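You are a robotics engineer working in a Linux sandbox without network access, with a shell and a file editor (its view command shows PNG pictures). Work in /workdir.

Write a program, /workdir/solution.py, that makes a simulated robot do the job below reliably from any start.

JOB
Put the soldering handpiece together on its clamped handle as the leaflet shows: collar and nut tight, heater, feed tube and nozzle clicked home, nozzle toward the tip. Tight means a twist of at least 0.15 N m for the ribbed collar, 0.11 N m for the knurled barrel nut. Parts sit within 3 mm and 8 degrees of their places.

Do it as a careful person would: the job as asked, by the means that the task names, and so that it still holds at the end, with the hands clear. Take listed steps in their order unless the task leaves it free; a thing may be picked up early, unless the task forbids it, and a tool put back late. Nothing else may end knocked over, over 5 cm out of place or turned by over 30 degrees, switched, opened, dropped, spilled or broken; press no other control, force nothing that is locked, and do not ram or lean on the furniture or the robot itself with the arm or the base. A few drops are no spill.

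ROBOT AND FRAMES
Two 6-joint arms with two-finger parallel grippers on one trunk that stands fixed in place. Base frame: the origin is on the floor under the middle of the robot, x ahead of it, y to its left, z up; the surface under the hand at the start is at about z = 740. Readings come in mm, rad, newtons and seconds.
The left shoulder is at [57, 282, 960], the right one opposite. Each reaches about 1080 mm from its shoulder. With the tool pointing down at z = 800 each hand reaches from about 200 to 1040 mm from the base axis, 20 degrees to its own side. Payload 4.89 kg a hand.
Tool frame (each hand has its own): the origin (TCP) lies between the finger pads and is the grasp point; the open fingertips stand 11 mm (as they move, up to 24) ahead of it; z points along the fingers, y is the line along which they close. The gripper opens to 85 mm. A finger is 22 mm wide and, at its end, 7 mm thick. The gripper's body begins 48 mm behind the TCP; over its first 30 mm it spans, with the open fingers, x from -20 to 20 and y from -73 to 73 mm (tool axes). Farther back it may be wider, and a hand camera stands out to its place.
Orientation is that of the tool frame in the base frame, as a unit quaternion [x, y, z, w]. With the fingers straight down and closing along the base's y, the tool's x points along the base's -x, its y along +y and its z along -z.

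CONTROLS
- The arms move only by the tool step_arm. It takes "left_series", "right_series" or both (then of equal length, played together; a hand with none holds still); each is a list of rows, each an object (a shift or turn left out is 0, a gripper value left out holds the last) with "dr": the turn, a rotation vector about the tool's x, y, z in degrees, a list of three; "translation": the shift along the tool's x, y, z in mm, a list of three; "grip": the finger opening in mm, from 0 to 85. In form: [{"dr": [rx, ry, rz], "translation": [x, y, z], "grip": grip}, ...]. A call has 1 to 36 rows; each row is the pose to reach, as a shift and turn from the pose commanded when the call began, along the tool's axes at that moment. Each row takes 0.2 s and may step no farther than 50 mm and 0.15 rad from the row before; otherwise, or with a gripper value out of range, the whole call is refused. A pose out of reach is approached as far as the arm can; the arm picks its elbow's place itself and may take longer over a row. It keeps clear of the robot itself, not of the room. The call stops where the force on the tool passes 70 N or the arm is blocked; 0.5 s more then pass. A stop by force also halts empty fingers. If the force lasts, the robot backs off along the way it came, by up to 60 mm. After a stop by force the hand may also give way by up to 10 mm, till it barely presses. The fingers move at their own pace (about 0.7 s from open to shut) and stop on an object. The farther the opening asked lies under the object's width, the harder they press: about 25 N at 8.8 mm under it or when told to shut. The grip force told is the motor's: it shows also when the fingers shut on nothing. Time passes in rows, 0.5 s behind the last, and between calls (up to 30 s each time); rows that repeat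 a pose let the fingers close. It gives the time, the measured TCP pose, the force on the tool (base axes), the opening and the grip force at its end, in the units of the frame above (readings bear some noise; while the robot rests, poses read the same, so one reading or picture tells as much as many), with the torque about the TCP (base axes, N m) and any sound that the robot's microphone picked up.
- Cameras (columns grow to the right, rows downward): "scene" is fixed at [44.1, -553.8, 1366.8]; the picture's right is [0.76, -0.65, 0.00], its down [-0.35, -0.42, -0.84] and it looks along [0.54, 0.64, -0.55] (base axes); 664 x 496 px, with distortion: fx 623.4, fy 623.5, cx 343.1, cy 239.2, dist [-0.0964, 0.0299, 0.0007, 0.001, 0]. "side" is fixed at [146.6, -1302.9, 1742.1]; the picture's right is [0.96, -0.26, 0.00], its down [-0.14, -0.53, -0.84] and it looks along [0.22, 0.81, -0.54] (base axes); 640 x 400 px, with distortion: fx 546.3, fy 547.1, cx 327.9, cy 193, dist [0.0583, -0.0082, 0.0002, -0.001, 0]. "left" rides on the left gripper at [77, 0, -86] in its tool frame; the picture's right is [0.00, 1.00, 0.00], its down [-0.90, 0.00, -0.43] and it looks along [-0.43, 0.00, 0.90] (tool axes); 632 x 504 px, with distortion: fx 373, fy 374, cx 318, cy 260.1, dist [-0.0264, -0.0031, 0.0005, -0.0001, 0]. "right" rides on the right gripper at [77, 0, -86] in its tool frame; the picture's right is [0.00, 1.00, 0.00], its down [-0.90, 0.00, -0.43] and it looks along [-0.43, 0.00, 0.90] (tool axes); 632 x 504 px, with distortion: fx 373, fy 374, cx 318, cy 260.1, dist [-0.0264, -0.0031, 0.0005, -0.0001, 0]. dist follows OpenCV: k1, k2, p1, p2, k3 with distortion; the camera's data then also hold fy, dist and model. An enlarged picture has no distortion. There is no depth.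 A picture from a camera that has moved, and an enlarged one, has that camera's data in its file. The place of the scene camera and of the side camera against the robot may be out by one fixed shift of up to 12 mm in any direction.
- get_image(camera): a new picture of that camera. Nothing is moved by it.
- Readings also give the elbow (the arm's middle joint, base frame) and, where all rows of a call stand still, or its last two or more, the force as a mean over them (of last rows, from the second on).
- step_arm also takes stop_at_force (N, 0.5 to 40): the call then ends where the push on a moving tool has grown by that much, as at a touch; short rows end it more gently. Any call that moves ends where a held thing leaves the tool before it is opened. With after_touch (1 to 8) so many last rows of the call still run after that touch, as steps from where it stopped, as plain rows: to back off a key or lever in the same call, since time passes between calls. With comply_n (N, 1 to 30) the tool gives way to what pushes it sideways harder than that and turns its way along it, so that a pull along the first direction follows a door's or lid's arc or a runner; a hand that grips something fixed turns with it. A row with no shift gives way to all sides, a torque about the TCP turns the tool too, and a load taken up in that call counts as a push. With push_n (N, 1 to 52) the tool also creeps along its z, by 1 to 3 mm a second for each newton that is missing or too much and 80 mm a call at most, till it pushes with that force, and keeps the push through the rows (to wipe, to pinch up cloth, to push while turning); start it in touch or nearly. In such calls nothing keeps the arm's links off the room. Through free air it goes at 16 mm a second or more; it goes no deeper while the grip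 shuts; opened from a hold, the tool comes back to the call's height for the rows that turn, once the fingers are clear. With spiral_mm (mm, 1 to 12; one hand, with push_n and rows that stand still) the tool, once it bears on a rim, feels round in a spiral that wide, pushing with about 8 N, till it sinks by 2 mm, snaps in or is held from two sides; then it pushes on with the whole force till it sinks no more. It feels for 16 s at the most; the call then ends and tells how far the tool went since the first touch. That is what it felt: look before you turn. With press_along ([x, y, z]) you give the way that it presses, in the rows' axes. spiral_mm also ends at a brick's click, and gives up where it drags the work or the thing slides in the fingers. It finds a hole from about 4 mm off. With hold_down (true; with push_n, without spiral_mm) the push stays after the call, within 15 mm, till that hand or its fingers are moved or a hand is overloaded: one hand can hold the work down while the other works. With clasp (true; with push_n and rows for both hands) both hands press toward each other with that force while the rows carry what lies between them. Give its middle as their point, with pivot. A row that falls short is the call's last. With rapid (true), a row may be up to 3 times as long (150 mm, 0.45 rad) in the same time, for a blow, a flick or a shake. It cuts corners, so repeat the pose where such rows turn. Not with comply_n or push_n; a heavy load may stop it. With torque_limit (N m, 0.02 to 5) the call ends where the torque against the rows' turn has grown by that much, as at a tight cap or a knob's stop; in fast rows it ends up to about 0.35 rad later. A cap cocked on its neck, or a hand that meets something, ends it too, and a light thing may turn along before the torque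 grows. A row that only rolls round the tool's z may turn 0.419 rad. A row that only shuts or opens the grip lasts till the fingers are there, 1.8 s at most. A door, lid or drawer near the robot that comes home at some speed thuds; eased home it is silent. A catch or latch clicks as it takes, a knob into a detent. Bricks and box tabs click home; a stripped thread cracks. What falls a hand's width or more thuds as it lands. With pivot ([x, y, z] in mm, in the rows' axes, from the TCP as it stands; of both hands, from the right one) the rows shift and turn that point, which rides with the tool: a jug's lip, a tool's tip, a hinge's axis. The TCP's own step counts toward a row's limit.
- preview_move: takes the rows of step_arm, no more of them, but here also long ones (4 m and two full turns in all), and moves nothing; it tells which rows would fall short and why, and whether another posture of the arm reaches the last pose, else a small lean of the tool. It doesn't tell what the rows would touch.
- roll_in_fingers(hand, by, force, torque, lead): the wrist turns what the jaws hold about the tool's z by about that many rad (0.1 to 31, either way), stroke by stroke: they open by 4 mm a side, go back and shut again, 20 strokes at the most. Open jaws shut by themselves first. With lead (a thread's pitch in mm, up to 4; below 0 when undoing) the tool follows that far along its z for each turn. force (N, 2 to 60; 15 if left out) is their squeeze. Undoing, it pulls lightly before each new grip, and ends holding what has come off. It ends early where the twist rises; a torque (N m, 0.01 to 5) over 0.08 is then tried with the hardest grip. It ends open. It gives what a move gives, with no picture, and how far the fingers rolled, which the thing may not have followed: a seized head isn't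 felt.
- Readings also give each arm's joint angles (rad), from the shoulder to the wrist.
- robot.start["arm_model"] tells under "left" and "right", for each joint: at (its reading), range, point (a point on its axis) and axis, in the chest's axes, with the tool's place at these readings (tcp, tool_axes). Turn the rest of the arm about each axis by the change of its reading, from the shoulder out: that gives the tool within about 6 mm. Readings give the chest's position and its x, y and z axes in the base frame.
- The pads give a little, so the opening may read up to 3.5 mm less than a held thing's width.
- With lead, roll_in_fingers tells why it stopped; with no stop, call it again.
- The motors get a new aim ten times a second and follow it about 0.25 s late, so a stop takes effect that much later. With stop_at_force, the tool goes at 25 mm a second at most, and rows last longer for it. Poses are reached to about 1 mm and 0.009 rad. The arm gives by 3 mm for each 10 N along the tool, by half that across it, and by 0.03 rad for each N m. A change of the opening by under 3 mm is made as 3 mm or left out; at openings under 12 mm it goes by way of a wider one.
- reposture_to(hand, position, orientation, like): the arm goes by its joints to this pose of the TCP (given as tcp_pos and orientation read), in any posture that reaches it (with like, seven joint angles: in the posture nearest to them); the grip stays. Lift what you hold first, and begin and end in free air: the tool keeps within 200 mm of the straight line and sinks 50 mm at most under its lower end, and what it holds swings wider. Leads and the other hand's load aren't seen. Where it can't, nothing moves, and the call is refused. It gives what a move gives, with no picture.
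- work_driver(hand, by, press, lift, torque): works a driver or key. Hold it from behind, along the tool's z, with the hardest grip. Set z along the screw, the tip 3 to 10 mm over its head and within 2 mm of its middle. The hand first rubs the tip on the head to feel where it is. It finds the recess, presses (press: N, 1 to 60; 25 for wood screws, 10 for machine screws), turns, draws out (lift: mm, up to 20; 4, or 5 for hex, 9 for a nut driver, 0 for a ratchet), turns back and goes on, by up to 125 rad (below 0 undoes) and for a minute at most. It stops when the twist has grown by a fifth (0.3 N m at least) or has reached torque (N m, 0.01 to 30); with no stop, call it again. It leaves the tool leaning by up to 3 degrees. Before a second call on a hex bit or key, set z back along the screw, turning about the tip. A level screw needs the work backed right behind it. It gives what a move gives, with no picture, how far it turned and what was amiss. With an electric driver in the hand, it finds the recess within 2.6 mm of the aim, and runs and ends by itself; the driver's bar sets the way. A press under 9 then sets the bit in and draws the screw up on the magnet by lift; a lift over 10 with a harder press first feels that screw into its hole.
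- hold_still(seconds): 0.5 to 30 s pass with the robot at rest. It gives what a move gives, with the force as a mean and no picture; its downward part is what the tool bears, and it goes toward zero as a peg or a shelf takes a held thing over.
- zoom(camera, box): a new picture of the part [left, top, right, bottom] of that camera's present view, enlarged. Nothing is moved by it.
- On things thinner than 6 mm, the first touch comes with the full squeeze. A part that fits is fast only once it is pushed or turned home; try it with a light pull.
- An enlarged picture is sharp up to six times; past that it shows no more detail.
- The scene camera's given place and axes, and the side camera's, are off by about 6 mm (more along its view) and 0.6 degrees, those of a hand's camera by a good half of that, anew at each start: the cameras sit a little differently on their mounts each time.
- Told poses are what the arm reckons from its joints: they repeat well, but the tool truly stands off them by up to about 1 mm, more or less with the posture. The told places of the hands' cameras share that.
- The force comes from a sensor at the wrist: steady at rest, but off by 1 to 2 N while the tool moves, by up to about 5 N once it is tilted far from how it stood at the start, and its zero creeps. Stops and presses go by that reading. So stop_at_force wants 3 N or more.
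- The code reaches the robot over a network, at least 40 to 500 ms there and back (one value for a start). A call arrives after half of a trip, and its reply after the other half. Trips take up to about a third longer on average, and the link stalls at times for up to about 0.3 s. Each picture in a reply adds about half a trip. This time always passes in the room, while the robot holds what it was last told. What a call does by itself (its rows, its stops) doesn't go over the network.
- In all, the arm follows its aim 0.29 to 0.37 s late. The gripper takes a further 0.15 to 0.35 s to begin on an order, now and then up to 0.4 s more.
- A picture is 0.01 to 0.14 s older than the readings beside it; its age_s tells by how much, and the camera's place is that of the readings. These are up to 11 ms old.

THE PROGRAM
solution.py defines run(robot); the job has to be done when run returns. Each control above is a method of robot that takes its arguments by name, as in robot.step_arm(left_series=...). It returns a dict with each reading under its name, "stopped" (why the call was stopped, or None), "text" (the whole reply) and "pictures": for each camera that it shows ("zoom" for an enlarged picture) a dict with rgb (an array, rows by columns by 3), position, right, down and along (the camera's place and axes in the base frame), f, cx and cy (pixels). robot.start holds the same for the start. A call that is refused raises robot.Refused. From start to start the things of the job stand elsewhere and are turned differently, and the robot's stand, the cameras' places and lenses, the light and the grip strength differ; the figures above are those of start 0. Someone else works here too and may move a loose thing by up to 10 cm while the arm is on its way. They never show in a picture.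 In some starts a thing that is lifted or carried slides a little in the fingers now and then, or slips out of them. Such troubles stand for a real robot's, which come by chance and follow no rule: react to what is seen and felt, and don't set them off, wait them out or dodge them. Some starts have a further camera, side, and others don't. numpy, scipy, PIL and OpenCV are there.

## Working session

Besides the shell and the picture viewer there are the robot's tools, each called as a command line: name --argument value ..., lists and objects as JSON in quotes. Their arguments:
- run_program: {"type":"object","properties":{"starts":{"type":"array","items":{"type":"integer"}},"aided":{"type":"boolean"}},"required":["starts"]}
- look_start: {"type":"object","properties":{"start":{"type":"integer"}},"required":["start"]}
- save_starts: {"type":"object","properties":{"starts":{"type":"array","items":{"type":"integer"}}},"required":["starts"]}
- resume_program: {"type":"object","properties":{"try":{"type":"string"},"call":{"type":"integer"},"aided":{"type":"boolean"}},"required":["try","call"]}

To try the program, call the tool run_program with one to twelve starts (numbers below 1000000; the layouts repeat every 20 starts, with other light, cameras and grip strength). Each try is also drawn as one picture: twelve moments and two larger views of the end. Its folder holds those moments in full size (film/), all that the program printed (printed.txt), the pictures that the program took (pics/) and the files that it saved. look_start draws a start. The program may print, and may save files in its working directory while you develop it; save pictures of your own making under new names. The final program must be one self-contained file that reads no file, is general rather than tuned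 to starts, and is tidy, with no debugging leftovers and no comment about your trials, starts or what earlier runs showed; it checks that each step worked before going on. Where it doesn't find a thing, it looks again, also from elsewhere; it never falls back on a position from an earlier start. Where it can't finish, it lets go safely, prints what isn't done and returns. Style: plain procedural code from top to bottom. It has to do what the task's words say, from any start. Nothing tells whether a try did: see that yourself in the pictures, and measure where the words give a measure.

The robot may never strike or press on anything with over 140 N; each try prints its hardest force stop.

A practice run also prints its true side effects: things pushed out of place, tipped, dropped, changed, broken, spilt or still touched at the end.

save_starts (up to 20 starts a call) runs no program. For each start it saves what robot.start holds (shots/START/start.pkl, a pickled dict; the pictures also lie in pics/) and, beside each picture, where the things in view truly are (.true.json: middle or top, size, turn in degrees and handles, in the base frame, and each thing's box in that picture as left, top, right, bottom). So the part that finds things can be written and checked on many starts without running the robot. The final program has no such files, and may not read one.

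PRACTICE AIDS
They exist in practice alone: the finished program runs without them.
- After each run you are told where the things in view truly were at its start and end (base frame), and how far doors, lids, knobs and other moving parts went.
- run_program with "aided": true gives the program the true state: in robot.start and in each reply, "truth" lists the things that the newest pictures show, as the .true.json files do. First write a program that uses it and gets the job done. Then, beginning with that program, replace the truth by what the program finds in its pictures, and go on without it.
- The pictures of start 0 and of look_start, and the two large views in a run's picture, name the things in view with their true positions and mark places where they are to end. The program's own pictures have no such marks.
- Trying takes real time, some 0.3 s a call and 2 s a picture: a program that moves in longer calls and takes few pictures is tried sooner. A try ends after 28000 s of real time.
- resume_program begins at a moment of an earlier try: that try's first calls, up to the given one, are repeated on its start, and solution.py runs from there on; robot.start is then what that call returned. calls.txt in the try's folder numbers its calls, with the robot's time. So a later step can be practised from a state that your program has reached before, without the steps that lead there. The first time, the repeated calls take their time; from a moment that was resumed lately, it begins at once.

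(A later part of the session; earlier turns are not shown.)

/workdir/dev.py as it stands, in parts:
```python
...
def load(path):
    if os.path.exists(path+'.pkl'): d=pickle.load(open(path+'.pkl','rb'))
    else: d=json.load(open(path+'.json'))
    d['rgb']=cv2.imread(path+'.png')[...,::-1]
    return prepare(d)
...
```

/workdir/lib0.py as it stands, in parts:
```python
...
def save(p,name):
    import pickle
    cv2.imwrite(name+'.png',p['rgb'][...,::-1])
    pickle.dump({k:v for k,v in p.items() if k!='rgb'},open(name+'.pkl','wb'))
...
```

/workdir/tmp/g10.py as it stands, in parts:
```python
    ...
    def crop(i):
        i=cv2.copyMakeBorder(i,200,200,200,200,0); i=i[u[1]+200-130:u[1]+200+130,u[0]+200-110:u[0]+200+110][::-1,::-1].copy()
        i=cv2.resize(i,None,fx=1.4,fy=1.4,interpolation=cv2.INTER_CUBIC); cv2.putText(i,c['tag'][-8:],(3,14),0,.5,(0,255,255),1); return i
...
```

run_program --starts '[139,140,141,142,143,144,145,146,147,148]'

```text
start 139: the program ran to its end; ended at 1240 s after 429 calls; force stops 0; side effects: none; picture: runs/033_start139/film.png
truly, at the start (base frame, mm): feed bracket middle [746.0, 80.0, 744.0], turned -64.0 degrees; brass spacer middle [775.0, -87.0, 747.0], turned -75.0 degrees; soldering tip middle [650.0, 240.0, 776.0], turned 90.0 degrees; steel barrel middle [787.0, 251.0, 765.0], turned -116.0 degrees; ceramic heater middle [710.0, 240.0, 787.0], turned -90.0 degrees; ribbed collar middle [590.0, 105.0, 753.0], turned 166.0 degrees; knurled barrel nut middle [559.0, 44.0, 747.0], turned 55.0 degrees; feed tube middle [725.0, -100.0, 780.0], turned -90.0 degrees; bent nozzle middle [716.0, -160.0, 772.0], turned 0.0 degrees; orange-banded potentiometer middle [629.0, -313.0, 761.0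], turned -90.0 degrees; blue-banded potentiometer middle [629.0, -359.0, 761.0], turned -90.0 degrees; purple-banded potentiometer middle [629.0, -405.0, 761.0], turned -90.0 degrees; orange-sleeved lead middle [737.0, -313.0, 760.0]; blue-sleeved lead middle [737.0, -359.0, 760.0]; red-banded potentiometer middle [629.0, -451.0, 761.0], turned -90.0 degrees; purple-sleeved lead middle [737.0, -405.0, 760.0]
truly, at the end (base frame, mm): feed bracket middle [660.0, 18.0, 856.0], turned -88.0 degrees; brass spacer middle [660.0, 30.0, 899.0], turned -55.0 degrees; soldering tip middle [660.0, 30.0, 935.0], turned 82.0 degrees; steel barrel middle [660.0, 30.0, 917.0], turned -128.0 degrees; ceramic heater middle [660.0, 30.0, 895.0], turned -120.0 degrees; ribbed collar middle [660.0, 30.0, 876.0], turned -25.0 degrees; knurled barrel nut middle [660.0, 30.0, 892.0], turned 100.0 degrees; feed tube middle [661.0, 2.0, 884.0], turned -44.0 degrees; bent nozzle middle [661.0, 10.0, 932.0], turned -95.0 degrees; orange-banded potentiometer middle [629.0, -313.0, 761.0], turned -90.0 degrees; blue-banded potentiometer middle [629.0, -359.0, 761.0], turned -90.0 degrees; purple-banded potentiometer middle [629.0, -405.0, 761.0], turned -90.0 degrees; red-banded potentiometer middle [629.0, -451.0, 761.0], turned -90.0 degrees; green-banded potentiometer middle [629.0, -497.0, 761.0], turned -90.0 degrees
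The handpiece is assembled.

start 140: the program ran to its end; ended at 1263 s after 470 calls; force stops 0; side effects: none; picture: runs/033_start140/film.png
truly, at the start (base frame, mm): feed bracket middle [477.0, -17.0, 744.0], turned 106.0 degrees; brass spacer middle [559.0, -130.0, 747.0], turned -82.0 degrees; soldering tip middle [550.0, 240.0, 776.0], turned 90.0 degrees; steel barrel middle [590.0, 185.0, 773.0], turned -31.0 degrees; ceramic heater middle [610.0, 240.0, 787.0], turned -90.0 degrees; ribbed collar middle [633.0, -17.0, 753.0], turned -8.0 degrees; knurled barrel nut middle [418.0, -128.0, 747.0], turned -124.0 degrees; feed tube middle [625.0, -100.0, 780.0], turned -90.0 degrees; bent nozzle middle [616.0, -160.0, 772.0], turned 0.0 degrees; orange-banded potentiometer middle [529.0, -313.0, 761.0], turned -90.0 degrees; orange-sleeved lead middle [637.0, -313.0, 760.0]; blue-banded potentiometer middle [529.0, -359.0, 761.0], turned -90.0 degrees; blue-sleeved lead middle [637.0, -359.0, 760.0]; purple-banded potentiometer middle [529.0, -405.0, 761.0], turned -90.0 degrees; leaflet middle [838.0, -17.0, 873.0], turned -79.0 degrees; purple-sleeved lead middle [637.0, -405.0, 760.0]
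truly, at the end (base frame, mm): feed bracket middle [560.0, 18.0, 856.0], turned -88.0 degrees; brass spacer middle [560.0, 30.0, 899.0], turned -50.0 degrees; soldering tip middle [560.0, 30.0, 935.0], turned 62.0 degrees; steel barrel middle [560.0, 30.0, 917.0], turned -69.0 degrees; ceramic heater middle [560.0, 30.0, 895.0], turned -112.0 degrees; ribbed collar middle [560.0, 30.0, 876.0], turned 32.0 degrees; knurled barrel nut middle [560.0, 30.0, 892.0], turned -73.0 degrees; feed tube middle [560.0, 1.0, 884.0], turned -44.0 degrees; bent nozzle middle [560.0, 10.0, 932.0], turned -90.0 degrees; orange-banded potentiometer middle [529.0, -313.0, 761.0], turned -90.0 degrees; blue-banded potentiometer middle [529.0, -359.0, 761.0], turned -90.0 degrees; purple-banded potentiometer middle [529.0, -405.0, 761.0], turned -90.0 degrees; red-banded potentiometer middle [529.0, -451.0, 761.0], turned -90.0 degrees; green-banded potentiometer middle [529.0, -497.0, 761.0], turned -90.0 degrees; orange-sleeved lead middle [637.0, -313.0, 760.0]; blue-sleeved lead middle [637.0, -359.0, 760.0]
The handpiece is assembled.

start 141: the program ran to its end; ended at 939 s after 404 calls; force stops 0; side effects: none; picture: runs/033_start141/film.png
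truly, at the start (base frame, mm): feed bracket middle [747.0, -110.0, 744.0], turned -152.0 degrees; brass spacer middle [460.0, 154.0, 747.0], turned -122.0 degrees; soldering tip middle [600.0, 240.0, 776.0], turned 90.0 degrees; steel barrel middle [475.0, 44.0, 765.0], turned 39.0 degrees; ceramic heater middle [660.0, 240.0, 787.0], turned -90.0 degrees; ribbed collar middle [534.0, -39.0, 753.0], turned -59.0 degrees; knurled barrel nut middle [701.0, 15.0, 747.0], turned 151.0 degrees; feed tube middle [675.0, -100.0, 780.0], turned -90.0 degrees; bent nozzle middle [666.0, -160.0, 772.0], turned 0.0 degrees; orange-banded potentiometer middle [579.0, -313.0, 761.0], turned -90.0 degrees; blue-banded potentiometer middle [579.0, -359.0, 761.0], turned -90.0 degrees; orange-sleeved lead middle [687.0, -313.0, 760.0]
truly, at the end (base frame, mm): feed bracket middle [610.0, 19.0, 856.0], turned -89.0 degrees; brass spacer middle [610.0, 30.0, 899.0], turned -152.0 degrees; soldering tip middle [610.0, 30.0, 935.0], turned 62.0 degrees; steel barrel middle [610.0, 30.0, 917.0], turned 86.0 degrees; ceramic heater middle [610.0, 30.0, 895.0], turned -119.0 degrees; ribbed collar middle [610.0, 30.0, 876.0], turned -85.0 degrees; knurled barrel nut middle [610.0, 30.0, 892.0], turned 106.0 degrees; feed tube middle [610.0, 2.0, 884.0], turned -44.0 degrees; bent nozzle middle [610.0, 11.0, 932.0], turned -88.0 degrees; orange-banded potentiometer middle [579.0, -313.0, 761.0], turned -90.0 degrees; blue-banded potentiometer middle [579.0, -359.0, 761.0], turned -90.0 degrees; purple-banded potentiometer middle [579.0, -405.0, 761.0], turned -90.0 degrees; red-banded potentiometer middle [579.0, -451.0, 761.0], turned -90.0 degrees; green-banded potentiometer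 middle [579.0, -497.0, 761.0], turned -90.0 degrees; orange-sleeved lead middle [687.0, -313.0, 760.0]; blue-sleeved lead middle [687.0, -359.0, 760.0]
The handpiece is assembled.

start 142: the program ran to its end; ended at 1130 s after 445 calls; force stops 0; side effects: none; picture: runs/033_start142/film.png
truly, at the start (base frame, mm): feed bracket middle [616.0, -229.0, 744.0], turned -106.0 degrees; brass spacer middle [487.0, 228.0, 747.0], turned 61.0 degrees; soldering tip middle [550.0, 240.0, 776.0], turned 90.0 degrees; steel barrel middle [692.0, 68.0, 765.0], turned 170.0 degrees; ceramic heater middle [610.0, 240.0, 787.0], turned -90.0 degrees; ribbed collar middle [405.0, 78.0, 753.0], turned 90.0 degrees; knurled barrel nut middle [474.0, -168.0, 747.0], turned 134.0 degrees; feed tube middle [625.0, -100.0, 780.0], turned -90.0 degrees; bent nozzle middle [617.0, -160.0, 772.0], turned 0.0 degrees; blue-sleeved lead middle [637.0, -359.0, 760.0]; purple-sleeved lead middle [637.0, -404.0, 760.0]; orange-sleeved lead middle [637.0, -312.0, 760.0]; red-sleeved lead middle [637.0, -450.0, 760.0]; three-way plug middle [741.0, -354.0, 745.0], turned -90.0 degrees; three-way plug middle [741.0, -408.0, 745.0], turned -90.0 degrees; three-way plug middle [741.0, -317.0, 745.0], turned -90.0 degrees
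truly, at the end (base frame, mm): feed bracket middle [560.0, 19.0, 856.0], turned -89.0 degrees; brass spacer middle [560.0, 30.0, 899.0], turned 32.0 degrees; soldering tip middle [560.0, 30.0, 935.0], turned 60.0 degrees; steel barrel middle [560.0, 30.0, 917.0], turned -150.0 degrees; ceramic heater middle [560.0, 30.0, 895.0], turned -120.0 degrees; ribbed collar middle [560.0, 30.0, 876.0], turned 118.0 degrees; knurled barrel nut middle [560.0, 30.0, 892.0], turned 176.0 degrees; feed tube middle [561.0, 3.0, 884.0], turned -46.0 degrees; bent nozzle middle [560.0, 11.0, 932.0], turned -88.0 degrees; orange-banded potentiometer middle [529.0, -313.0, 761.0], turned -90.0 degrees; blue-banded potentiometer middle [529.0, -359.0, 761.0], turned -90.0 degrees; purple-banded potentiometer middle [529.0, -405.0, 761.0], turned -90.0 degrees; red-banded potentiometer middle [529.0, -451.0, 761.0], turned -90.0 degrees; green-banded potentiometer middle [529.0, -497.0, 761.0], turned -90.0 degrees; orange-sleeved lead middle [637.0, -312.0, 760.0]; blue-sleeved lead middle [637.0, -359.0, 760.0]
The handpiece is assembled.

start 143: the program ran to its end; ended at 1400 s after 561 calls; force stops 0; side effects: none; picture: runs/033_start143/film.png
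truly, at the start (base frame, mm): feed bracket middle [464.0, 182.0, 744.0], turned -109.0 degrees; brass spacer middle [542.0, 9.0, 747.0], turned 95.0 degrees; soldering tip middle [550.0, 340.0, 776.0], turned 90.0 degrees; steel barrel middle [517.0, 241.0, 765.0], turned 24.0 degrees; ceramic heater middle [610.0, 340.0, 787.0], turned -90.0 degrees; ribbed collar middle [678.0, -94.0, 753.0], turned 4.0 degrees; knurled barrel nut middle [686.0, 0.0, 747.0], turned -172.0 degrees; feed tube middle [625.0, 0.0, 780.0], turned -90.0 degrees; bent nozzle middle [616.0, -60.0, 772.0], turned 0.0 degrees; orange-banded potentiometer middle [529.0, -213.0, 761.0], turned -90.0 degrees; orange-sleeved lead middle [637.0, -212.0, 760.0]; blue-banded potentiometer middle [529.0, -259.0, 761.0], turned -90.0 degrees; leaflet middle [835.0, 241.0, 873.0], turned -96.0 degrees; blue-sleeved lead middle [637.0, -259.0, 760.0]; tub of rivets middle [871.0, 509.0, 769.0], turned -77.0 degrees; purple-banded potentiometer middle [529.0, -305.0, 761.0], turned -90.0 degrees
truly, at the end (base frame, mm): feed bracket middle [560.0, 118.0, 856.0], turned -89.0 degrees; brass spacer middle [560.0, 130.0, 899.0], turned 123.0 degrees; soldering tip middle [560.0, 130.0, 935.0], turned 75.0 degrees; steel barrel middle [560.0, 130.0, 917.0], turned 9.0 degrees; ceramic heater middle [560.0, 130.0, 895.0], turned -96.0 degrees; ribbed collar middle [560.0, 130.0, 876.0], turned 134.0 degrees; knurled barrel nut middle [560.0, 130.0, 892.0], turned -135.0 degrees; feed tube middle [561.0, 102.0, 884.0], turned -45.0 degrees; bent nozzle middle [561.0, 110.0, 932.0], turned -90.0 degrees; red-banded potentiometer middle [529.0, -351.0, 761.0], turned -90.0 degrees; purple-banded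 potentiometer middle [529.0, -305.0, 761.0], turned -90.0 degrees; green-banded potentiometer middle [529.0, -397.0, 761.0], turned -90.0 degrees; blue-banded potentiometer middle [529.0, -259.0, 761.0], turned -90.0 degrees; orange-banded potentiometer middle [529.0, -213.0, 761.0], turned -90.0 degrees; red-sleeved lead middle [637.0, -350.0, 760.0]; purple-sleeved lead middle [637.0, -304.0, 760.0]
Setback: the bracket and its place are not seen clearly.
Setback: the left arm does not reach its aim.
Setback: there is no room to take the bracket.
The handpiece is assembled.

start 144: the program ran to its end; ended at 1224 s after 478 calls; force stops 0; side effects: none; picture: runs/033_start144/film.png
truly, at the start (base frame, mm): feed bracket middle [679.0, 53.0, 744.0], turned 54.0 degrees; brass spacer middle [666.0, -7.0, 747.0], turned 19.0 degrees; soldering tip middle [550.0, 240.0, 776.0], turned 90.0 degrees; steel barrel middle [673.0, 313.0, 765.0], turned 140.0 degrees; ceramic heater middle [610.0, 240.0, 787.0], turned -90.0 degrees; ribbed collar middle [670.0, 116.0, 753.0], turned -105.0 degrees; knurled barrel nut middle [622.0, 36.0, 747.0], turned -172.0 degrees; feed tube middle [625.0, -100.0, 780.0], turned -90.0 degrees; bent nozzle middle [616.0, -160.0, 772.0], turned 0.0 degrees; orange-banded potentiometer middle [529.0, -313.0, 761.0], turned -90.0 degrees; orange-sleeved lead middle [637.0, -313.0, 760.0]; blue-banded potentiometer middle [529.0, -359.0, 761.0], turned -90.0 degrees; blue-sleeved lead middle [637.0, -359.0, 760.0]; leaflet middle [852.0, -76.0, 873.0], turned -95.0 degrees; purple-banded potentiometer middle [529.0, -405.0, 761.0], turned -90.0 degrees; purple-sleeved lead middle [637.0, -405.0, 760.0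]
truly, at the end (base frame, mm): feed bracket middle [560.0, 18.0, 856.0], turned -91.0 degrees; brass spacer middle [560.0, 30.0, 899.0], turned 67.0 degrees; soldering tip middle [560.0, 30.0, 935.0], turned 59.0 degrees; steel barrel middle [560.0, 30.0, 917.0], turned 104.0 degrees; ceramic heater middle [560.0, 30.0, 895.0], turned -122.0 degrees; ribbed collar middle [560.0, 30.0, 876.0], turned 28.0 degrees; knurled barrel nut middle [560.0, 30.0, 892.0], turned -36.0 degrees; feed tube middle [560.0, 2.0, 884.0], turned -46.0 degrees; bent nozzle middle [560.0, 10.0, 932.0], turned -90.0 degrees; orange-banded potentiometer middle [529.0, -313.0, 761.0], turned -90.0 degrees; blue-banded potentiometer middle [529.0, -359.0, 761.0], turned -90.0 degrees; purple-banded potentiometer middle [529.0, -405.0, 761.0], turned -90.0 degrees; red-banded potentiometer middle [529.0, -451.0, 761.0], turned -90.0 degrees; green-banded potentiometer middle [529.0, -497.0, 761.0], turned -90.0 degrees; orange-sleeved lead middle [637.0, -313.0, 760.0]; blue-sleeved lead middle [637.0, -359.0, 760.0]
The handpiece is assembled.

start 145: the program ran to its end; ended at 1138 s after 422 calls; force stops 0; side effects: none; picture: runs/033_start145/film.png
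truly, at the start (base frame, mm): feed bracket middle [761.0, -233.0, 744.0], turned 144.0 degrees; brass spacer middle [437.0, 183.0, 747.0], turned 98.0 degrees; soldering tip middle [600.0, 240.0, 776.0], turned 90.0 degrees; steel barrel middle [426.0, -35.0, 765.0], turned -154.0 degrees; ceramic heater middle [660.0, 240.0, 787.0], turned -90.0 degrees; ribbed collar middle [672.0, 74.0, 753.0], turned 163.0 degrees; knurled barrel nut middle [430.0, -224.0, 747.0], turned 116.0 degrees; feed tube middle [675.0, -100.0, 780.0], turned -90.0 degrees; bent nozzle middle [666.0, -160.0, 772.0], turned 0.0 degrees; orange-banded potentiometer middle [579.0, -313.0, 761.0], turned -90.0 degrees; blue-banded potentiometer middle [579.0, -359.0, 761.0], turned -90.0 degrees; orange-sleeved lead middle [687.0, -313.0, 760.0]; purple-banded potentiometer middle [579.0, -405.0, 761.0], turned -90.0 degrees; blue-sleeved lead middle [687.0, -359.0, 760.0]; purple-sleeved lead middle [687.0, -405.0, 760.0]; red-banded potentiometer middle [579.0, -451.0, 761.0], turned -90.0 degrees
truly, at the end (base frame, mm): feed bracket middle [610.0, 19.0, 856.0], turned -89.0 degrees; brass spacer middle [610.0, 30.0, 899.0], turned 70.0 degrees; soldering tip middle [610.0, 30.0, 935.0], turned 61.0 degrees; steel barrel middle [610.0, 30.0, 917.0], turned -105.0 degrees; ceramic heater middle [610.0, 30.0, 895.0], turned -120.0 degrees; ribbed collar middle [610.0, 30.0, 876.0], turned -144.0 degrees; knurled barrel nut middle [610.0, 30.0, 892.0], turned 148.0 degrees; feed tube middle [611.0, 2.0, 884.0], turned -44.0 degrees; bent nozzle middle [611.0, 11.0, 932.0], turned -90.0 degrees; orange-banded potentiometer middle [579.0, -313.0, 761.0], turned -90.0 degrees; blue-banded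 potentiometer middle [579.0, -359.0, 761.0], turned -90.0 degrees; purple-banded potentiometer middle [579.0, -405.0, 761.0], turned -90.0 degrees; red-banded potentiometer middle [579.0, -451.0, 761.0], turned -90.0 degrees; green-banded potentiometer middle [579.0, -497.0, 761.0], turned -90.0 degrees; orange-sleeved lead middle [687.0, -313.0, 760.0]; blue-sleeved lead middle [687.0, -359.0, 760.0]
The handpiece is assembled.

start 146: the program ran to its end; ended at 2239 s after 759 calls; force stops 0; side effects: none; picture: runs/033_start146/film.png
truly, at the start (base frame, mm): feed bracket middle [676.0, 73.0, 744.0], turned 97.0 degrees; brass spacer middle [423.0, -73.0, 747.0], turned 48.0 degrees; soldering tip middle [550.0, 240.0, 776.0], turned 90.0 degrees; steel barrel middle [709.0, 131.0, 765.0], turned -118.0 degrees; ceramic heater middle [610.0, 240.0, 787.0], turned -90.0 degrees; ribbed collar middle [366.0, 0.0, 753.0], turned -105.0 degrees; knurled barrel nut middle [638.0, -244.0, 747.0], turned -106.0 degrees; feed tube middle [625.0, -100.0, 780.0], turned -90.0 degrees; bent nozzle middle [616.0, -160.0, 772.0], turned 0.0 degrees; orange-banded potentiometer middle [529.0, -313.0, 761.0], turned -90.0 degrees; orange-sleeved lead middle [637.0, -313.0, 760.0]; leaflet middle [851.0, -47.0, 873.0], turned -88.0 degrees; blue-banded potentiometer middle [529.0, -359.0, 761.0], turned -90.0 degrees; blue-sleeved lead middle [637.0, -359.0, 760.0]; three-way plug middle [740.0, -317.0, 745.0], turned -90.0 degrees; purple-banded potentiometer middle [529.0, -405.0, 761.0], turned -90.0 degrees
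truly, at the end (base frame, mm): feed bracket middle [560.0, 19.0, 856.0], turned -90.0 degrees; brass spacer middle [560.0, 30.0, 899.0], turned 79.0 degrees; soldering tip middle [550.0, 240.0, 776.0], turned 90.0 degrees; steel barrel middle [709.0, 131.0, 765.0], turned -118.0 degrees; ceramic heater middle [560.0, 30.0, 895.0], turned -124.0 degrees; ribbed collar middle [560.0, 30.0, 876.0], turned 149.0 degrees; knurled barrel nut middle [638.0, -244.0, 747.0], turned -106.0 degrees; feed tube middle [625.0, -100.0, 780.0], turned -90.0 degrees; bent nozzle middle [616.0, -160.0, 772.0], turned 0.0 degrees; orange-banded potentiometer middle [529.0, -313.0, 761.0], turned -90.0 degrees; blue-banded potentiometer middle [529.0, -359.0, 761.0], turned -90.0 degrees; purple-banded potentiometer middle [529.0, -405.0, 761.0], turned -90.0 degrees; red-banded potentiometer middle [529.0, -451.0, 761.0], turned -90.0 degrees; green-banded potentiometer middle [529.0, -497.0, 761.0], turned -90.0 degrees; orange-sleeved lead middle [637.0, -313.0, 760.0]; blue-sleeved lead middle [637.0, -359.0, 760.0]
Setback: the tip is not to be seen.
Setback: the tip is not to be seen.
Setback: the tip is not to be seen.
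Giving up: the tip could not be fitted.
Not done: tip, barrel, nut, tube, nozzle.

start 147: the program ran to its end; ended at 1333 s after 577 calls; force stops 0; side effects: none; picture: runs/033_start147/film.png
truly, at the start (base frame, mm): feed bracket middle [654.0, 9.0, 744.0], turned 171.0 degrees; brass spacer middle [462.0, 161.0, 747.0], turned -26.0 degrees; soldering tip middle [550.0, 240.0, 776.0], turned 90.0 degrees; steel barrel middle [337.0, -26.0, 765.0], turned -162.0 degrees; ceramic heater middle [610.0, 240.0, 787.0], turned -90.0 degrees; ribbed collar middle [568.0, -58.0, 753.0], turned 38.0 degrees; knurled barrel nut middle [681.0, 85.0, 747.0], turned -147.0 degrees; feed tube middle [625.0, -100.0, 780.0], turned -90.0 degrees; bent nozzle middle [616.0, -160.0, 772.0], turned 0.0 degrees; orange-sleeved lead middle [637.0, -313.0, 760.0]; orange-banded potentiometer middle [529.0, -313.0, 761.0], turned -90.0 degrees; blue-sleeved lead middle [637.0, -359.0, 760.0]; blue-banded potentiometer middle [529.0, -359.0, 761.0], turned -90.0 degrees; tub of rivets middle [871.0, 409.0, 769.0], turned -77.0 degrees; purple-sleeved lead middle [637.0, -405.0, 760.0]; three-way plug middle [740.0, -317.0, 745.0], turned -90.0 degrees
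truly, at the end (base frame, mm): feed bracket middle [560.0, 19.0, 856.0], turned -90.0 degrees; brass spacer middle [560.0, 30.0, 899.0], turned -48.0 degrees; soldering tip middle [560.0, 30.0, 935.0], turned 57.0 degrees; steel barrel middle [560.0, 30.0, 917.0], turned -135.0 degrees; ceramic heater middle [560.0, 30.0, 895.0], turned -120.0 degrees; ribbed collar middle [560.0, 30.0, 876.0], turned -180.0 degrees; knurled barrel nut middle [560.0, 30.0, 892.0], turned -103.0 degrees; feed tube middle [560.0, 2.0, 884.0], turned -45.0 degrees; bent nozzle middle [560.0, 11.0, 932.0], turned -91.0 degrees; orange-banded potentiometer middle [529.0, -313.0, 761.0], turned -90.0 degrees; blue-banded potentiometer middle [529.0, -359.0, 761.0], turned -90.0 degrees; purple-banded potentiometer middle [529.0, -405.0, 761.0], turned -90.0 degrees; red-banded potentiometer middle [529.0, -451.0, 761.0], turned -90.0 degrees; green-banded potentiometer middle [529.0, -497.0, 761.0], turned -90.0 degrees; orange-sleeved lead middle [637.0, -313.0, 760.0]; blue-sleeved lead middle [637.0, -359.0, 760.0]
Setback: the collar and its place are not seen clearly.
Setback: the collar and its place are not seen clearly.
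Setback: the collar and its place are not seen clearly.
Setback: the collar slipped out of the fingers.
Setback: the spacer is no longer where it was.
The handpiece is assembled.

start 148: the program ran to its end; ended at 1037 s after 412 calls; force stops 0; side effects: none; picture: runs/033_start148/film.png
truly, at the start (base frame, mm): feed bracket middle [546.0, -38.0, 744.0], turned 129.0 degrees; brass spacer middle [570.0, -99.0, 747.0], turned 131.0 degrees; soldering tip middle [600.0, 340.0, 776.0], turned 90.0 degrees; steel barrel middle [638.0, 215.0, 751.0], turned -4.0 degrees; ceramic heater middle [660.0, 340.0, 787.0], turned -90.0 degrees; ribbed collar middle [710.0, 84.0, 753.0], turned -63.0 degrees; knurled barrel nut middle [443.0, 154.0, 747.0], turned -144.0 degrees; feed tube middle [675.0, 0.0, 780.0], turned -90.0 degrees; bent nozzle middle [666.0, -60.0, 772.0], turned 0.0 degrees; orange-banded potentiometer middle [579.0, -213.0, 761.0], turned -90.0 degrees; blue-banded potentiometer middle [579.0, -259.0, 761.0], turned -90.0 degrees; orange-sleeved lead middle [687.0, -213.0, 760.0]; purple-banded potentiometer middle [579.0, -305.0, 761.0], turned -90.0 degrees; blue-sleeved lead middle [687.0, -259.0, 760.0]; purple-sleeved lead middle [687.0, -305.0, 760.0]; red-banded potentiometer middle [579.0, -351.0, 761.0], turned -90.0 degrees
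truly, at the end (base frame, mm): feed bracket middle [610.0, 119.0, 856.0], turned -89.0 degrees; brass spacer middle [610.0, 130.0, 899.0], turned -167.0 degrees; soldering tip middle [610.0, 130.0, 935.0], turned 77.0 degrees; steel barrel middle [610.0, 130.0, 917.0], turned -118.0 degrees; ceramic heater middle [610.0, 130.0, 895.0], turned -104.0 degrees; ribbed collar middle [610.0, 130.0, 876.0], turned 170.0 degrees; knurled barrel nut middle [610.0, 130.0, 892.0], turned -78.0 degrees; feed tube middle [610.0, 102.0, 884.0], turned -44.0 degrees; bent nozzle middle [610.0, 111.0, 932.0], turned -90.0 degrees; red-banded potentiometer middle [579.0, -351.0, 761.0], turned -90.0 degrees; purple-banded potentiometer middle [579.0, -305.0, 761.0], turned -90.0 degrees; green-banded potentiometer middle [579.0, -397.0, 761.0], turned -90.0 degrees; blue-banded potentiometer middle [579.0, -259.0, 761.0], turned -90.0 degrees; orange-banded potentiometer middle [579.0, -213.0, 761.0], turned -90.0 degrees; red-sleeved lead middle [687.0, -350.0, 760.0]; purple-sleeved lead middle [687.0, -305.0, 760.0]
The handpiece is assembled.
```

```bash
cd /workdir/runs/033_start146; cat printed.txt; ls pics | wc -l; ls pics | tail -40; grep -n "" calls.txt | sed -n '225,300p' | cut -c1-140
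```

```text
Setback: the tip is not to be seen.
Setback: the tip is not to be seen.
Setback: the tip is not to be seen.
Giving up: the tip could not be fitted.
Not done: tip, barrel, nut, tube, nozzle.
910
785_zoom.json
785_zoom.png
786_zoom.json
786_zoom.png
787_zoom.json
787_zoom.png
788_zoom.json
788_zoom.png
789_zoom.json
789_zoom.png
790_zoom.json
790_zoom.png
791_zoom.json
791_zoom.png
792_right.json
792_right.png
793_zoom.json
793_zoom.png
794_zoom.json
794_zoom.png
795_zoom.json
795_zoom.png
796_zoom.json
796_zoom.png
797_zoom.json
797_zoom.png
798_zoom.json
798_zoom.png
799_zoom.json
799_zoom.png
800_zoom.json
800_zoom.png
801_zoom.json
801_zoom.png
806_zoom.json
806_zoom.png
808_zoom.json
808_zoom.png
810_zoom.json
810_zoom.png
225:225 657.6 s step_arm
226:226 658.1 s zoom
227:227 660.2 s step_arm
228:228 662.6 s step_arm
229:229 665.2 s step_arm
230:230 667.0 s step_arm
231:231 668.9 s step_arm
232:232 675.9 s step_arm
233:233 679.1 s step_arm
234:234 683.2 s step_arm
235:235 684.8 s step_arm
236:236 685.3 s zoom
237:237 686.1 s zoom
238:238 689.5 s step_arm
239:239 690.0 s zoom
240:240 690.8 s zoom
241:241 693.2 s step_arm
242:242 693.7 s zoom
243:243 694.6 s zoom
244:244 696.8 s step_arm
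245:245 697.3 s zoom
246:246 698.1 s zoom
247:247 702.9 s step_arm
248:248 710.4 s step_arm
249:249 712.2 s step_arm
250:250 714.2 s step_arm
251:251 716.1 s step_arm
252:252 717.9 s step_arm
253:253 720.5 s step_arm
254:254 722.2 s step_arm
255:255 722.7 s zoom
256:256 727.2 s step_arm
257:257 731.2 s step_arm
258:258 735.4 s step_arm
259:259 790.1 s roll_in_fingers
260:260 791.5 s step_arm
261:261 829.7 s roll_in_fingers
262:262 831.7 s step_arm
263:263 845.2 s roll_in_fingers
264:264 846.6 s step_arm
265:265 848.5 s step_arm
266:266 850.4 s step_arm
267:267 855.3 s step_arm
268:268 856.9 s step_arm
269:269 857.4 s zoom
270:270 865.5 s step_arm
271:271 870.6 s step_arm
272:272 871.1 s zoom
273:273 872.8 s step_arm
274:274 874.3 s step_arm
275:275 876.8 s step_arm
276:276 878.6 s step_arm
277:277 880.4 s step_arm
278:278 884.8 s step_arm
279:279 888.0 s step_arm
280:280 892.7 s step_arm
281:281 894.3 s step_arm
282:282 894.9 s zoom
283:283 895.7 s zoom
284:284 898.8 s step_arm
285:285 899.3 s zoom
286:286 900.1 s zoom
287:287 905.2 s step_arm
288:288 910.1 s step_arm
289:289 911.9 s step_arm
290:290 913.9 s step_arm
291:291 915.6 s step_arm
292:292 917.2 s step_arm
293:293 918.9 s step_arm
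294:294 919.4 s zoom
295:295 923.6 s step_arm
296:296 926.5 s step_arm
297:297 928.1 s step_arm
298:298 928.6 s zoom
299:299 932.3 s step_arm
300:300 933.9 s step_arm
```

View /workdir/runs/033_start146/film.png

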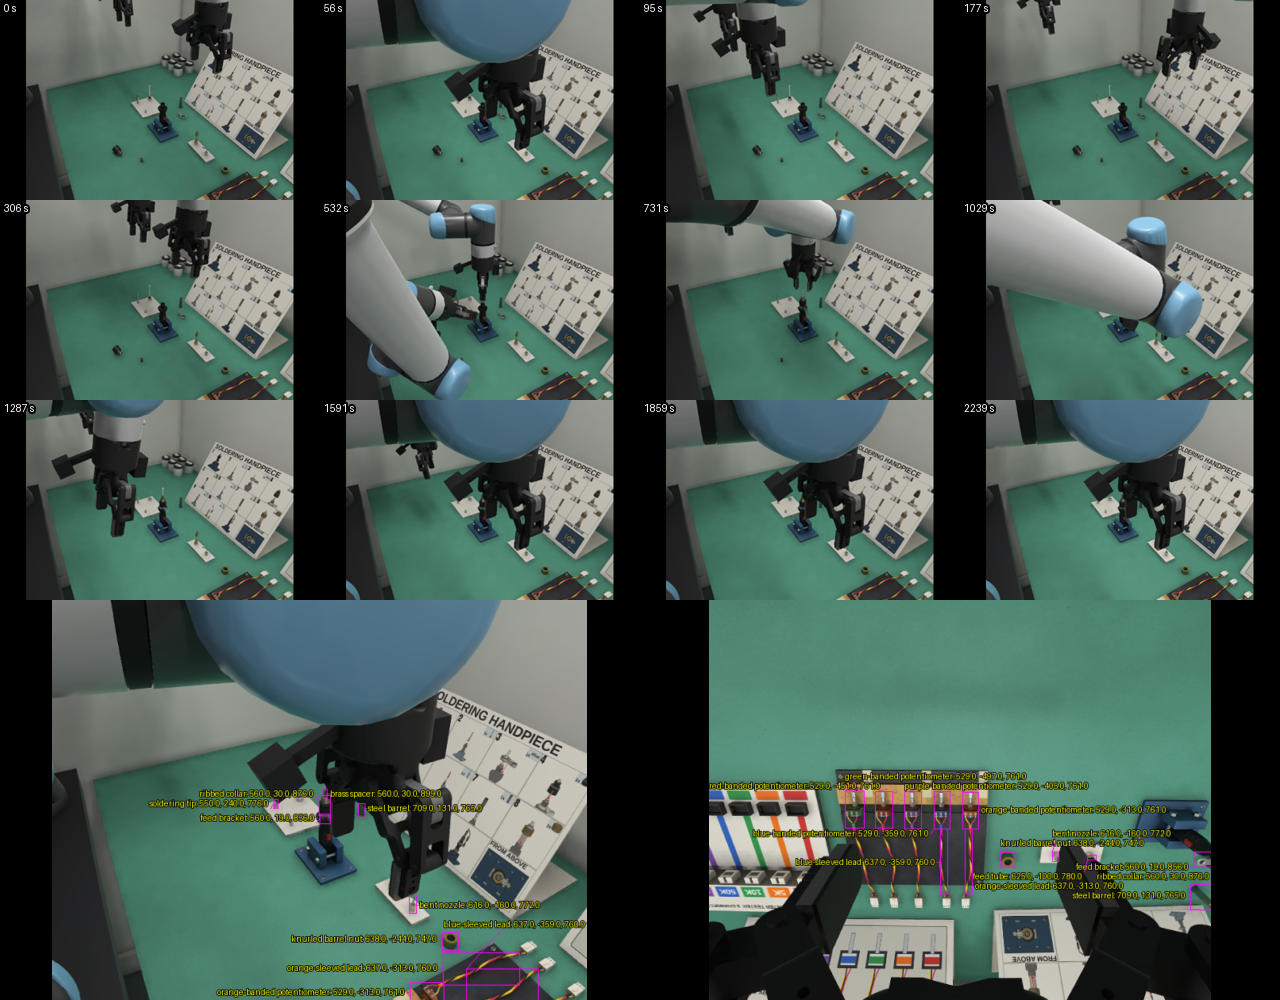

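```bash
cd /workdir; sed -n 1235,1470p solution.py
```

```text
    return np.percentile(tint[:, 1] / 1.5 - tint[:, 0], 85) > 0.4


def settle(views, name, T):
    """Fits a loose part's frame in several views, each of which may be a little out.

    Gives its agreement in the best two, the frame, and how many of its edges lie right on edges in the pictures."""
    centre = frame(apply(T, middle(name)))

    def posed(x):
        return centre @ nudge(x[:6]) @ inv(centre) @ T

    sights = [(view, BODIES[name], lambda x, k=k, view=view: shift(*x[6 + 2 * k:8 + 2 * k]) @ inv(view['eye']) @ posed(x),
               in_view(view, [name])) for k, view in enumerate(views)]
    upright = abs(T[2, 2]) > 0.999
    spread = [2, 2] + ([1, 0.01, 0.01] if upright else [3, 4, 4]) + [6] + [1.2] * 2 * len(views)
    x, scores = locate(sights, np.zeros(len(spread)), spread, 4, steady=() if upright else (3, 4, 5))
    score = np.sort(scores)[-2:].mean()
    if 'brass' in PARTS[name]:
        score -= 0.3 * (PARTS[name]['brass'] != (np.mean([brassy(view, name, posed(x)) for view in views]) >= 0.5))
    gaps = apply(posed(x), skin(name))[:, 2].min() - job['table'] - np.array([0, PLATE])
    gap = gaps[np.abs(gaps).argmin()]
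    on_edges = sum(hits(view, body, place(x), hiders) for view, body, place, hiders in sights)
    return score, shift(z=-gap * (gap < 3.5)) @ posed(x), on_edges


def guesses(views, name, rests, spots):
    """The few frames at which a part's outline lies best on the edges in two of the views."""
    places = np.argwhere(spots[::2, ::2]) * 2
    tiles = np.unique(places // 70, axis=0, return_inverse=True)[1].ravel()
    found = []
    for tile in (places[tiles == k] for k in set(tiles)):
        points = np.column_stack([tile + MAP_CORNER, job['ground'][tuple(tile.T)]])
        mine = [view for view in views if view['seen'][tuple(tile.T)].any()]
        for tilt, spin in rests:
            for yaw in [0] if tilt % 180 == 0 and not PARTS[name].get('keyed') else range(0, 360, 15):
                T = turn('z', yaw) @ lying(name, tilt, spin)
                scores = np.sort([np.zeros(len(tile))] + [sweep(view, name, T, points, 3) * view['seen'][tuple(tile.T)]
                                                          for view in mine], axis=0)[-2:].sum(0)
                found.append((scores.max(), frame(points[scores.argmax()]) @ T))
    best = []
    for _, T in sorted(found, key=lambda f: -f[0]):
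        alike = sum(np.linalg.norm(apply(T - U, middle(name))) < 12 for U in best)
        if len(best) < 3 + len(rests) and alike < min(2, len(rests)):
            best.append(T)
    return best


def check(views, name, T):
    """Fits a guess at a loose part in all views that show it; gives its agreement and its frame."""
    centre = frame(apply(T, middle(name)))
    views = [excerpt(view, centre[:3, 3], middle(name)[2] + 40)
             for view in views if view['seen'][cells(centre[None, :3, 3])][0]]
    if len(views) < 2:
        return 0.0, T
    best = settle(views, name, T)[:2]
    for yaw in (7, -7) if PARTS[name].get('keyed') or abs(T[2, 2]) < 0.98 else ():
        if 0.42 < best[0] < 0.72:
            best = max(best, settle(views, name, centre @ turn('z', yaw) @ inv(centre) @ T)[:2], key=lambda f: f[0])
    return best


def admit(found, least):
    """Gives parts the places that bear them out well enough; the clearest matches choose first."""
    for score, T, name in sorted(found, key=lambda f: -f[0]):
        known = [part for part in job['things'].items() if part[0] in job['loose']]
        if score > least and name not in job['things'] and not any(clash((name, T), part) for part in known):
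            job['things'][name] = T


def recognise(views, names, spots):
    """Checks that parts are where they were, and seeks the others at the spots, resting as they usually do."""
    admit([(*check(views, name, job['things'].pop(name)), name) for name in names if name in job['things']], 0.62)
    admit([(*check(views, name, T), name) for name in names if name not in job['things']
           for T in guesses(views, name, PARTS[name]['rests'][:1], spots & ~grown(taken(), 5))], 0.68)


def lies(name):
    return PARTS[name]['rests'] + PARTS[name].get('leans', [])


def attitudes(name):
    """Turns in which a fallen part may rest, flat or leaning on something."""
    yaws = range(0, 360, 6)
    for tilt, spin in lies(name):
        if tilt % 180:
            yield from (turn('z', yaw) @ turn('y', tilt + more) @ turn('z', spin) for yaw in yaws for more in (-11, 0, 11))
        else:
            yield from (turn('z', yaw) @ turn('y', tilt) for yaw in (yaws if PARTS[name].get('keyed') else [0]))


def search(views, name, point):
    """The few frames near a point, however turned, at which a part's outline lies best on the edges of all views."""
    def tried(R, near, reach, shrink):
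        T = frame((*near[:2], 0), R[:3, :3]) @ frame(-middle(name))
        T = shift(z=job['table'] - apply(T, marks)[:, 2].min()) @ T
        ticks = np.linspace(-reach, reach, 31)
        shifts = np.stack(np.meshgrid(ticks, ticks, (0, PLATE)), -1).reshape(31, -1, 3)
        scores = sum(slider(view, rough_edges(name, at), at, reach + PLATE, shrink, 1.6)(shifts @ view['eye'][:3, :3])
                     for view, at in ((view, inv(view['eye']) @ T) for view in views))
        return scores.max(), frame(shifts.reshape(-1, 3)[scores.argmax()]) @ T

    marks, best = skin(name)[::9], []
    for _, T in sorted((tried(R, point, 19, 4) for R in attitudes(name)), key=lambda t: -t[0]):
        if len(best) < 6 and all(np.abs(apply(T - U, marks)).max() > 7 for U in best):
            best.append(T)
    for k, step in itertools.product(range(len(best)), (8, 8, 4, 4, 2)):
        ticks = (0, -step, step)
        turns = [nudge((0, 0, 0, *a)) for a in itertools.product(ticks, ticks, ticks if PARTS[name].get('keyed') else [0])]
        best[k] = max((tried(best[k] @ R, apply(best[k], middle(name)), 5, 3) for R in turns), key=lambda t: t[0])[1]
    return best


def end_for_end(name):
    return frame(2 * middle(name)) @ turn('x', 180)


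def best_fit(views, name, point):
    """A part's agreement and frame near a point; as its ends may look alike, it is fitted several times either way round."""
    best = max((settle(views, name, T) for T in search(views, name, point)), key=lambda f: f[0])
    centre, tips = frame(middle(name)), [np.eye(4)]
    if abs(best[1][2, 2]) < 0.98:
        tips += [centre @ turn(axis, degrees) @ inv(centre) for axis in 'xy' for degrees in (-3, 3)]
    fits = [settle(views, name, T @ tip) for T in (best[1], best[1] @ end_for_end(name)) for tip in tips]
    return max([best] + fits, key=lambda f: f[2])[:2]


def scrutinise(name, point):
    """Looks round a point for a part, and notes how it lies where that is clear."""
    views = look_round(point, max(80, 2 * middle(name)[2] + 45))
    if views:
        score, T = best_fit(views, name, point)
        admit([(score, T, name)], 0.52)


def pursue(views, name, spots, tried):
    """Has a close look at the likeliest of the spots that have not been tried, till the part is found."""
    found = [check(views, name, T) for T in guesses(views, name, lies(name), spots & ~grown(taken(), 3))]
    for score, T in sorted(found, key=lambda f: -f[0]):
        point = apply(T, middle(name))
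        if name not in job['things'] and score > 0.2 and all(np.linalg.norm((point - p)[:2]) > 14 for p in tried):
            tried.append(point)
            scrutinise(name, point)


def overviews():
    """Yields a growing list of sharp views of the whole bench, first from four lookouts, then from further ones."""
    views = []
    for hand in HANDS:
        park(hand)
    for lookout in ((-190, 150, 0, 0), (60, 200, 90, 0), (-20, 150, 0, -5), (-260, 260, 0, -12)):
        lookouts(job['things']['handle'][:2, 3], *lookout)
        for hand in HANDS:
            views.append(panorama(hand))
            views[-1].update(zip(('flat', 'seen', 'mat'), lay_flat(views[-1])))
        if len(views) >= 4:
            yield views


def survey():
    """Maps the bench and finds the parts on it."""
    tried = {name: [] for name in PARTS}
    for views in overviews():
        spots = map_bench(views)
        recognise(views, PARTS, spots)
        for name in (name for name in PARTS if name not in job['things']):
            pursue(views, name, spots, tried[name])
        job['before'] = [(view['flat'], view['seen']) for view in views]
        job['haunts'] = {name: grown(footprint(name, job['things'][name]), 4) if name in job['things'] else spots
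                         for name in PARTS}
        if all(name in job['things'] for name in PARTS):
            return


def retrace(name):
    """Seeks a part that has gone astray where the bench has changed, and where the part was at first."""
    tried = []
    for views in overviews():
        changed = altered(views)
        recognise(views, [n for n in job['loose'] if n != name], changed)
        for spots in [changed | job['haunts'][name]] + sorted(patches(changed, 300), key=np.count_nonzero, reverse=True):
            pursue(views, name, spots, tried)
            if name in job['things']:
                return
    raise Trouble(f'the {name} is not to be seen')


# ---------------------------------------------------------------- taking and setting down

def resting(T, x):
    """A frame moved over the table and turned about the vertical."""
    return frame(T[:3, 3] + (x[0], x[1], 0)) @ turn('z', x[2]) @ frame(R=T[:3, :3])


def confirm(name, hand):
    """Looks at a loose part from close by and notes where it is, or forgets it where it has gone."""
    at = job['things'][name]
    view = look(hand, apply(at, middle(name)), max(60, 2.6 * middle(name)[2]))
    sight = (view, BODIES[name], lambda x: inv(view['eye']) @ resting(at, x), in_view(view, [name]))
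    turned = PARTS[name].get('keyed') or abs(at[2, 2]) < 0.98
    x = likeliest([sight], [(0, 0, yaw) for yaw in (range(-21, 22, 2) if turned else [0])], 12)
    x, (score,) = locate([sight], x, (6, 6, 2 if turned else 0.01), 12)
    if score < 0.45:
        del job['things'][name]
        raise Trouble(f'the {name} is no longer where it was')
    job['things'][name] = resting(at, x)


def take(name, way, maps):
    """Shuts the fingers on a part, and notes its frame in the tool's."""
    hand, grasp, hold, width = way['hand'], way['grasp'], way['hold'], way['hold']['width']
    park(other(hand))
    at = job['things'][name] = way['start']
    ready = grasp @ shift(z=-STANDOFF)
    top = job['table'] + 225 if on_guide(name, at) else apply(at, skin(name))[:, 2].max()
    rise = max(0, top + 12 - apply(at @ ready, gripper_skin(13))[:, 2].min())
    travel(hand, shift(z=rise) @ at @ ready, grip=way['open_to_take'])
    if not on_guide(name, at):
        confirm(name, hand)
        at = job['things'][name]
    room = clearance(maps, at @ grasp, width)
    if not room:
        raise Trouble(f'the {name} lies a little elsewhere than planned')
    move(hand, shift(z=rise + 3) @ at @ ready, grip=room[1])
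    if not feel(hand, (0, 0, -rise - 3), 5, pace=4):
        feel(hand, STANDOFF * job['aim'][hand][:3, 2], 5, pace=4)
    held, beside = inv(tool(hand)) @ job['things'].pop(name), opening(hand) / 2 + 6
    short = tool(hand)[2, 3] > (at @ grasp)[2, 3] + 2.5
    if short or not width - 3.6 < set_fingers(hand, 0) < width + 2:
        job['bumps'] += [apply(tool(hand), (0, side * beside, fingertip(room[1]) - 5)) for side in (-1, 1)]
        set_fingers(hand, room[1])
        raise Trouble(f'the fingers met something beside the {name}' if short else f'the fingers missed the {name}')
    # The pads centre the part between them and square it up.
    centre, axis = apply(held @ hold['at'], (0, 0, np.mean(hold['stretch']))), (held @ hold['at'])[:3, 2]
    squared = Rotation.from_rotvec(np.cross(axis, axis * (1, 0, 1))).as_matrix()
    job.update(held=(name, hand, frame(centre * (1, 0, 1), squared) @ frame(-centre) @ held), width=width, origin=at)
```

```bash
cd /workdir; cat > tmp/tip146.py <<'EOF'
import json, glob, numpy as np
from PIL import Image, ImageDraw
fs = sorted(glob.glob('runs/033_start146/pics/*_zoom.json'))
P = np.array([550,240,776.])
out=[]
for f in fs:
    d=json.load(open(f))
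    try:
        pos,r,dn,al=[np.array(d[k],float) for k in ('position','right','down','along')]
    except KeyError:
        print(d.keys()); break
    v=P-pos; z=v@al
    if z<=0: continue
    u=d['f']*(v@r)/z+d['cx']; w=d['f']*(v@dn)/z+d['cy']
    im=Image.open(f[:-5]+'.png')
    m=d['f']*35/z
    if m*.5<u<im.width-m*.5 and m*.7<w<im.height-m*.7:
        out.append((f,im.crop((int(u-m),int(w-m),int(u+m),int(w+m))).resize((250,250),Image.LANCZOS),z,d['f']/z))
print(len(out))
for o in out: print(o[0][-14:],round(o[2]),round(o[3],2))
out=out[:20]
S=Image.new('RGB',(1250,250*((len(out)+4)//5)))
for k,o in enumerate(out):
    ImageDraw.Draw(o[1]).text((3,3),o[0][-14:-10],fill='yellow')
    S.paste(o[1],(250*(k%5),250*(k//5)))
S.save('tmp/tip146.png')
EOF
python3 tmp/tip146.py | head -70
```

```text
31
/055_zoom.json 464 2.31
/071_zoom.json 465 2.24
/094_zoom.json 562 1.89
/113_zoom.json 295 5.54
/118_zoom.json 314 5.22
/137_zoom.json 400 2.68
/181_zoom.json 466 2.27
/264_zoom.json 485 4.04
/350_zoom.json 452 1.9
/351_zoom.json 452 1.73
/360_zoom.json 464 2.31
/373_zoom.json 464 2.24
/394_zoom.json 562 1.89
/410_zoom.json 293 5.58
/431_zoom.json 400 2.68
/472_zoom.json 466 2.27
/518_zoom.json 463 2.31
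/531_zoom.json 465 2.24
/551_zoom.json 562 1.89
/559_zoom.json 295 5.54
/563_zoom.json 313 5.23
/587_zoom.json 400 2.68
/635_zoom.json 466 2.27
/661_zoom.json 451 1.89
/662_zoom.json 451 1.73
/672_zoom.json 464 2.31
/685_zoom.json 464 2.24
/705_zoom.json 563 1.88
/712_zoom.json 294 5.58
/740_zoom.json 400 2.68
/788_zoom.json 466 2.27
```

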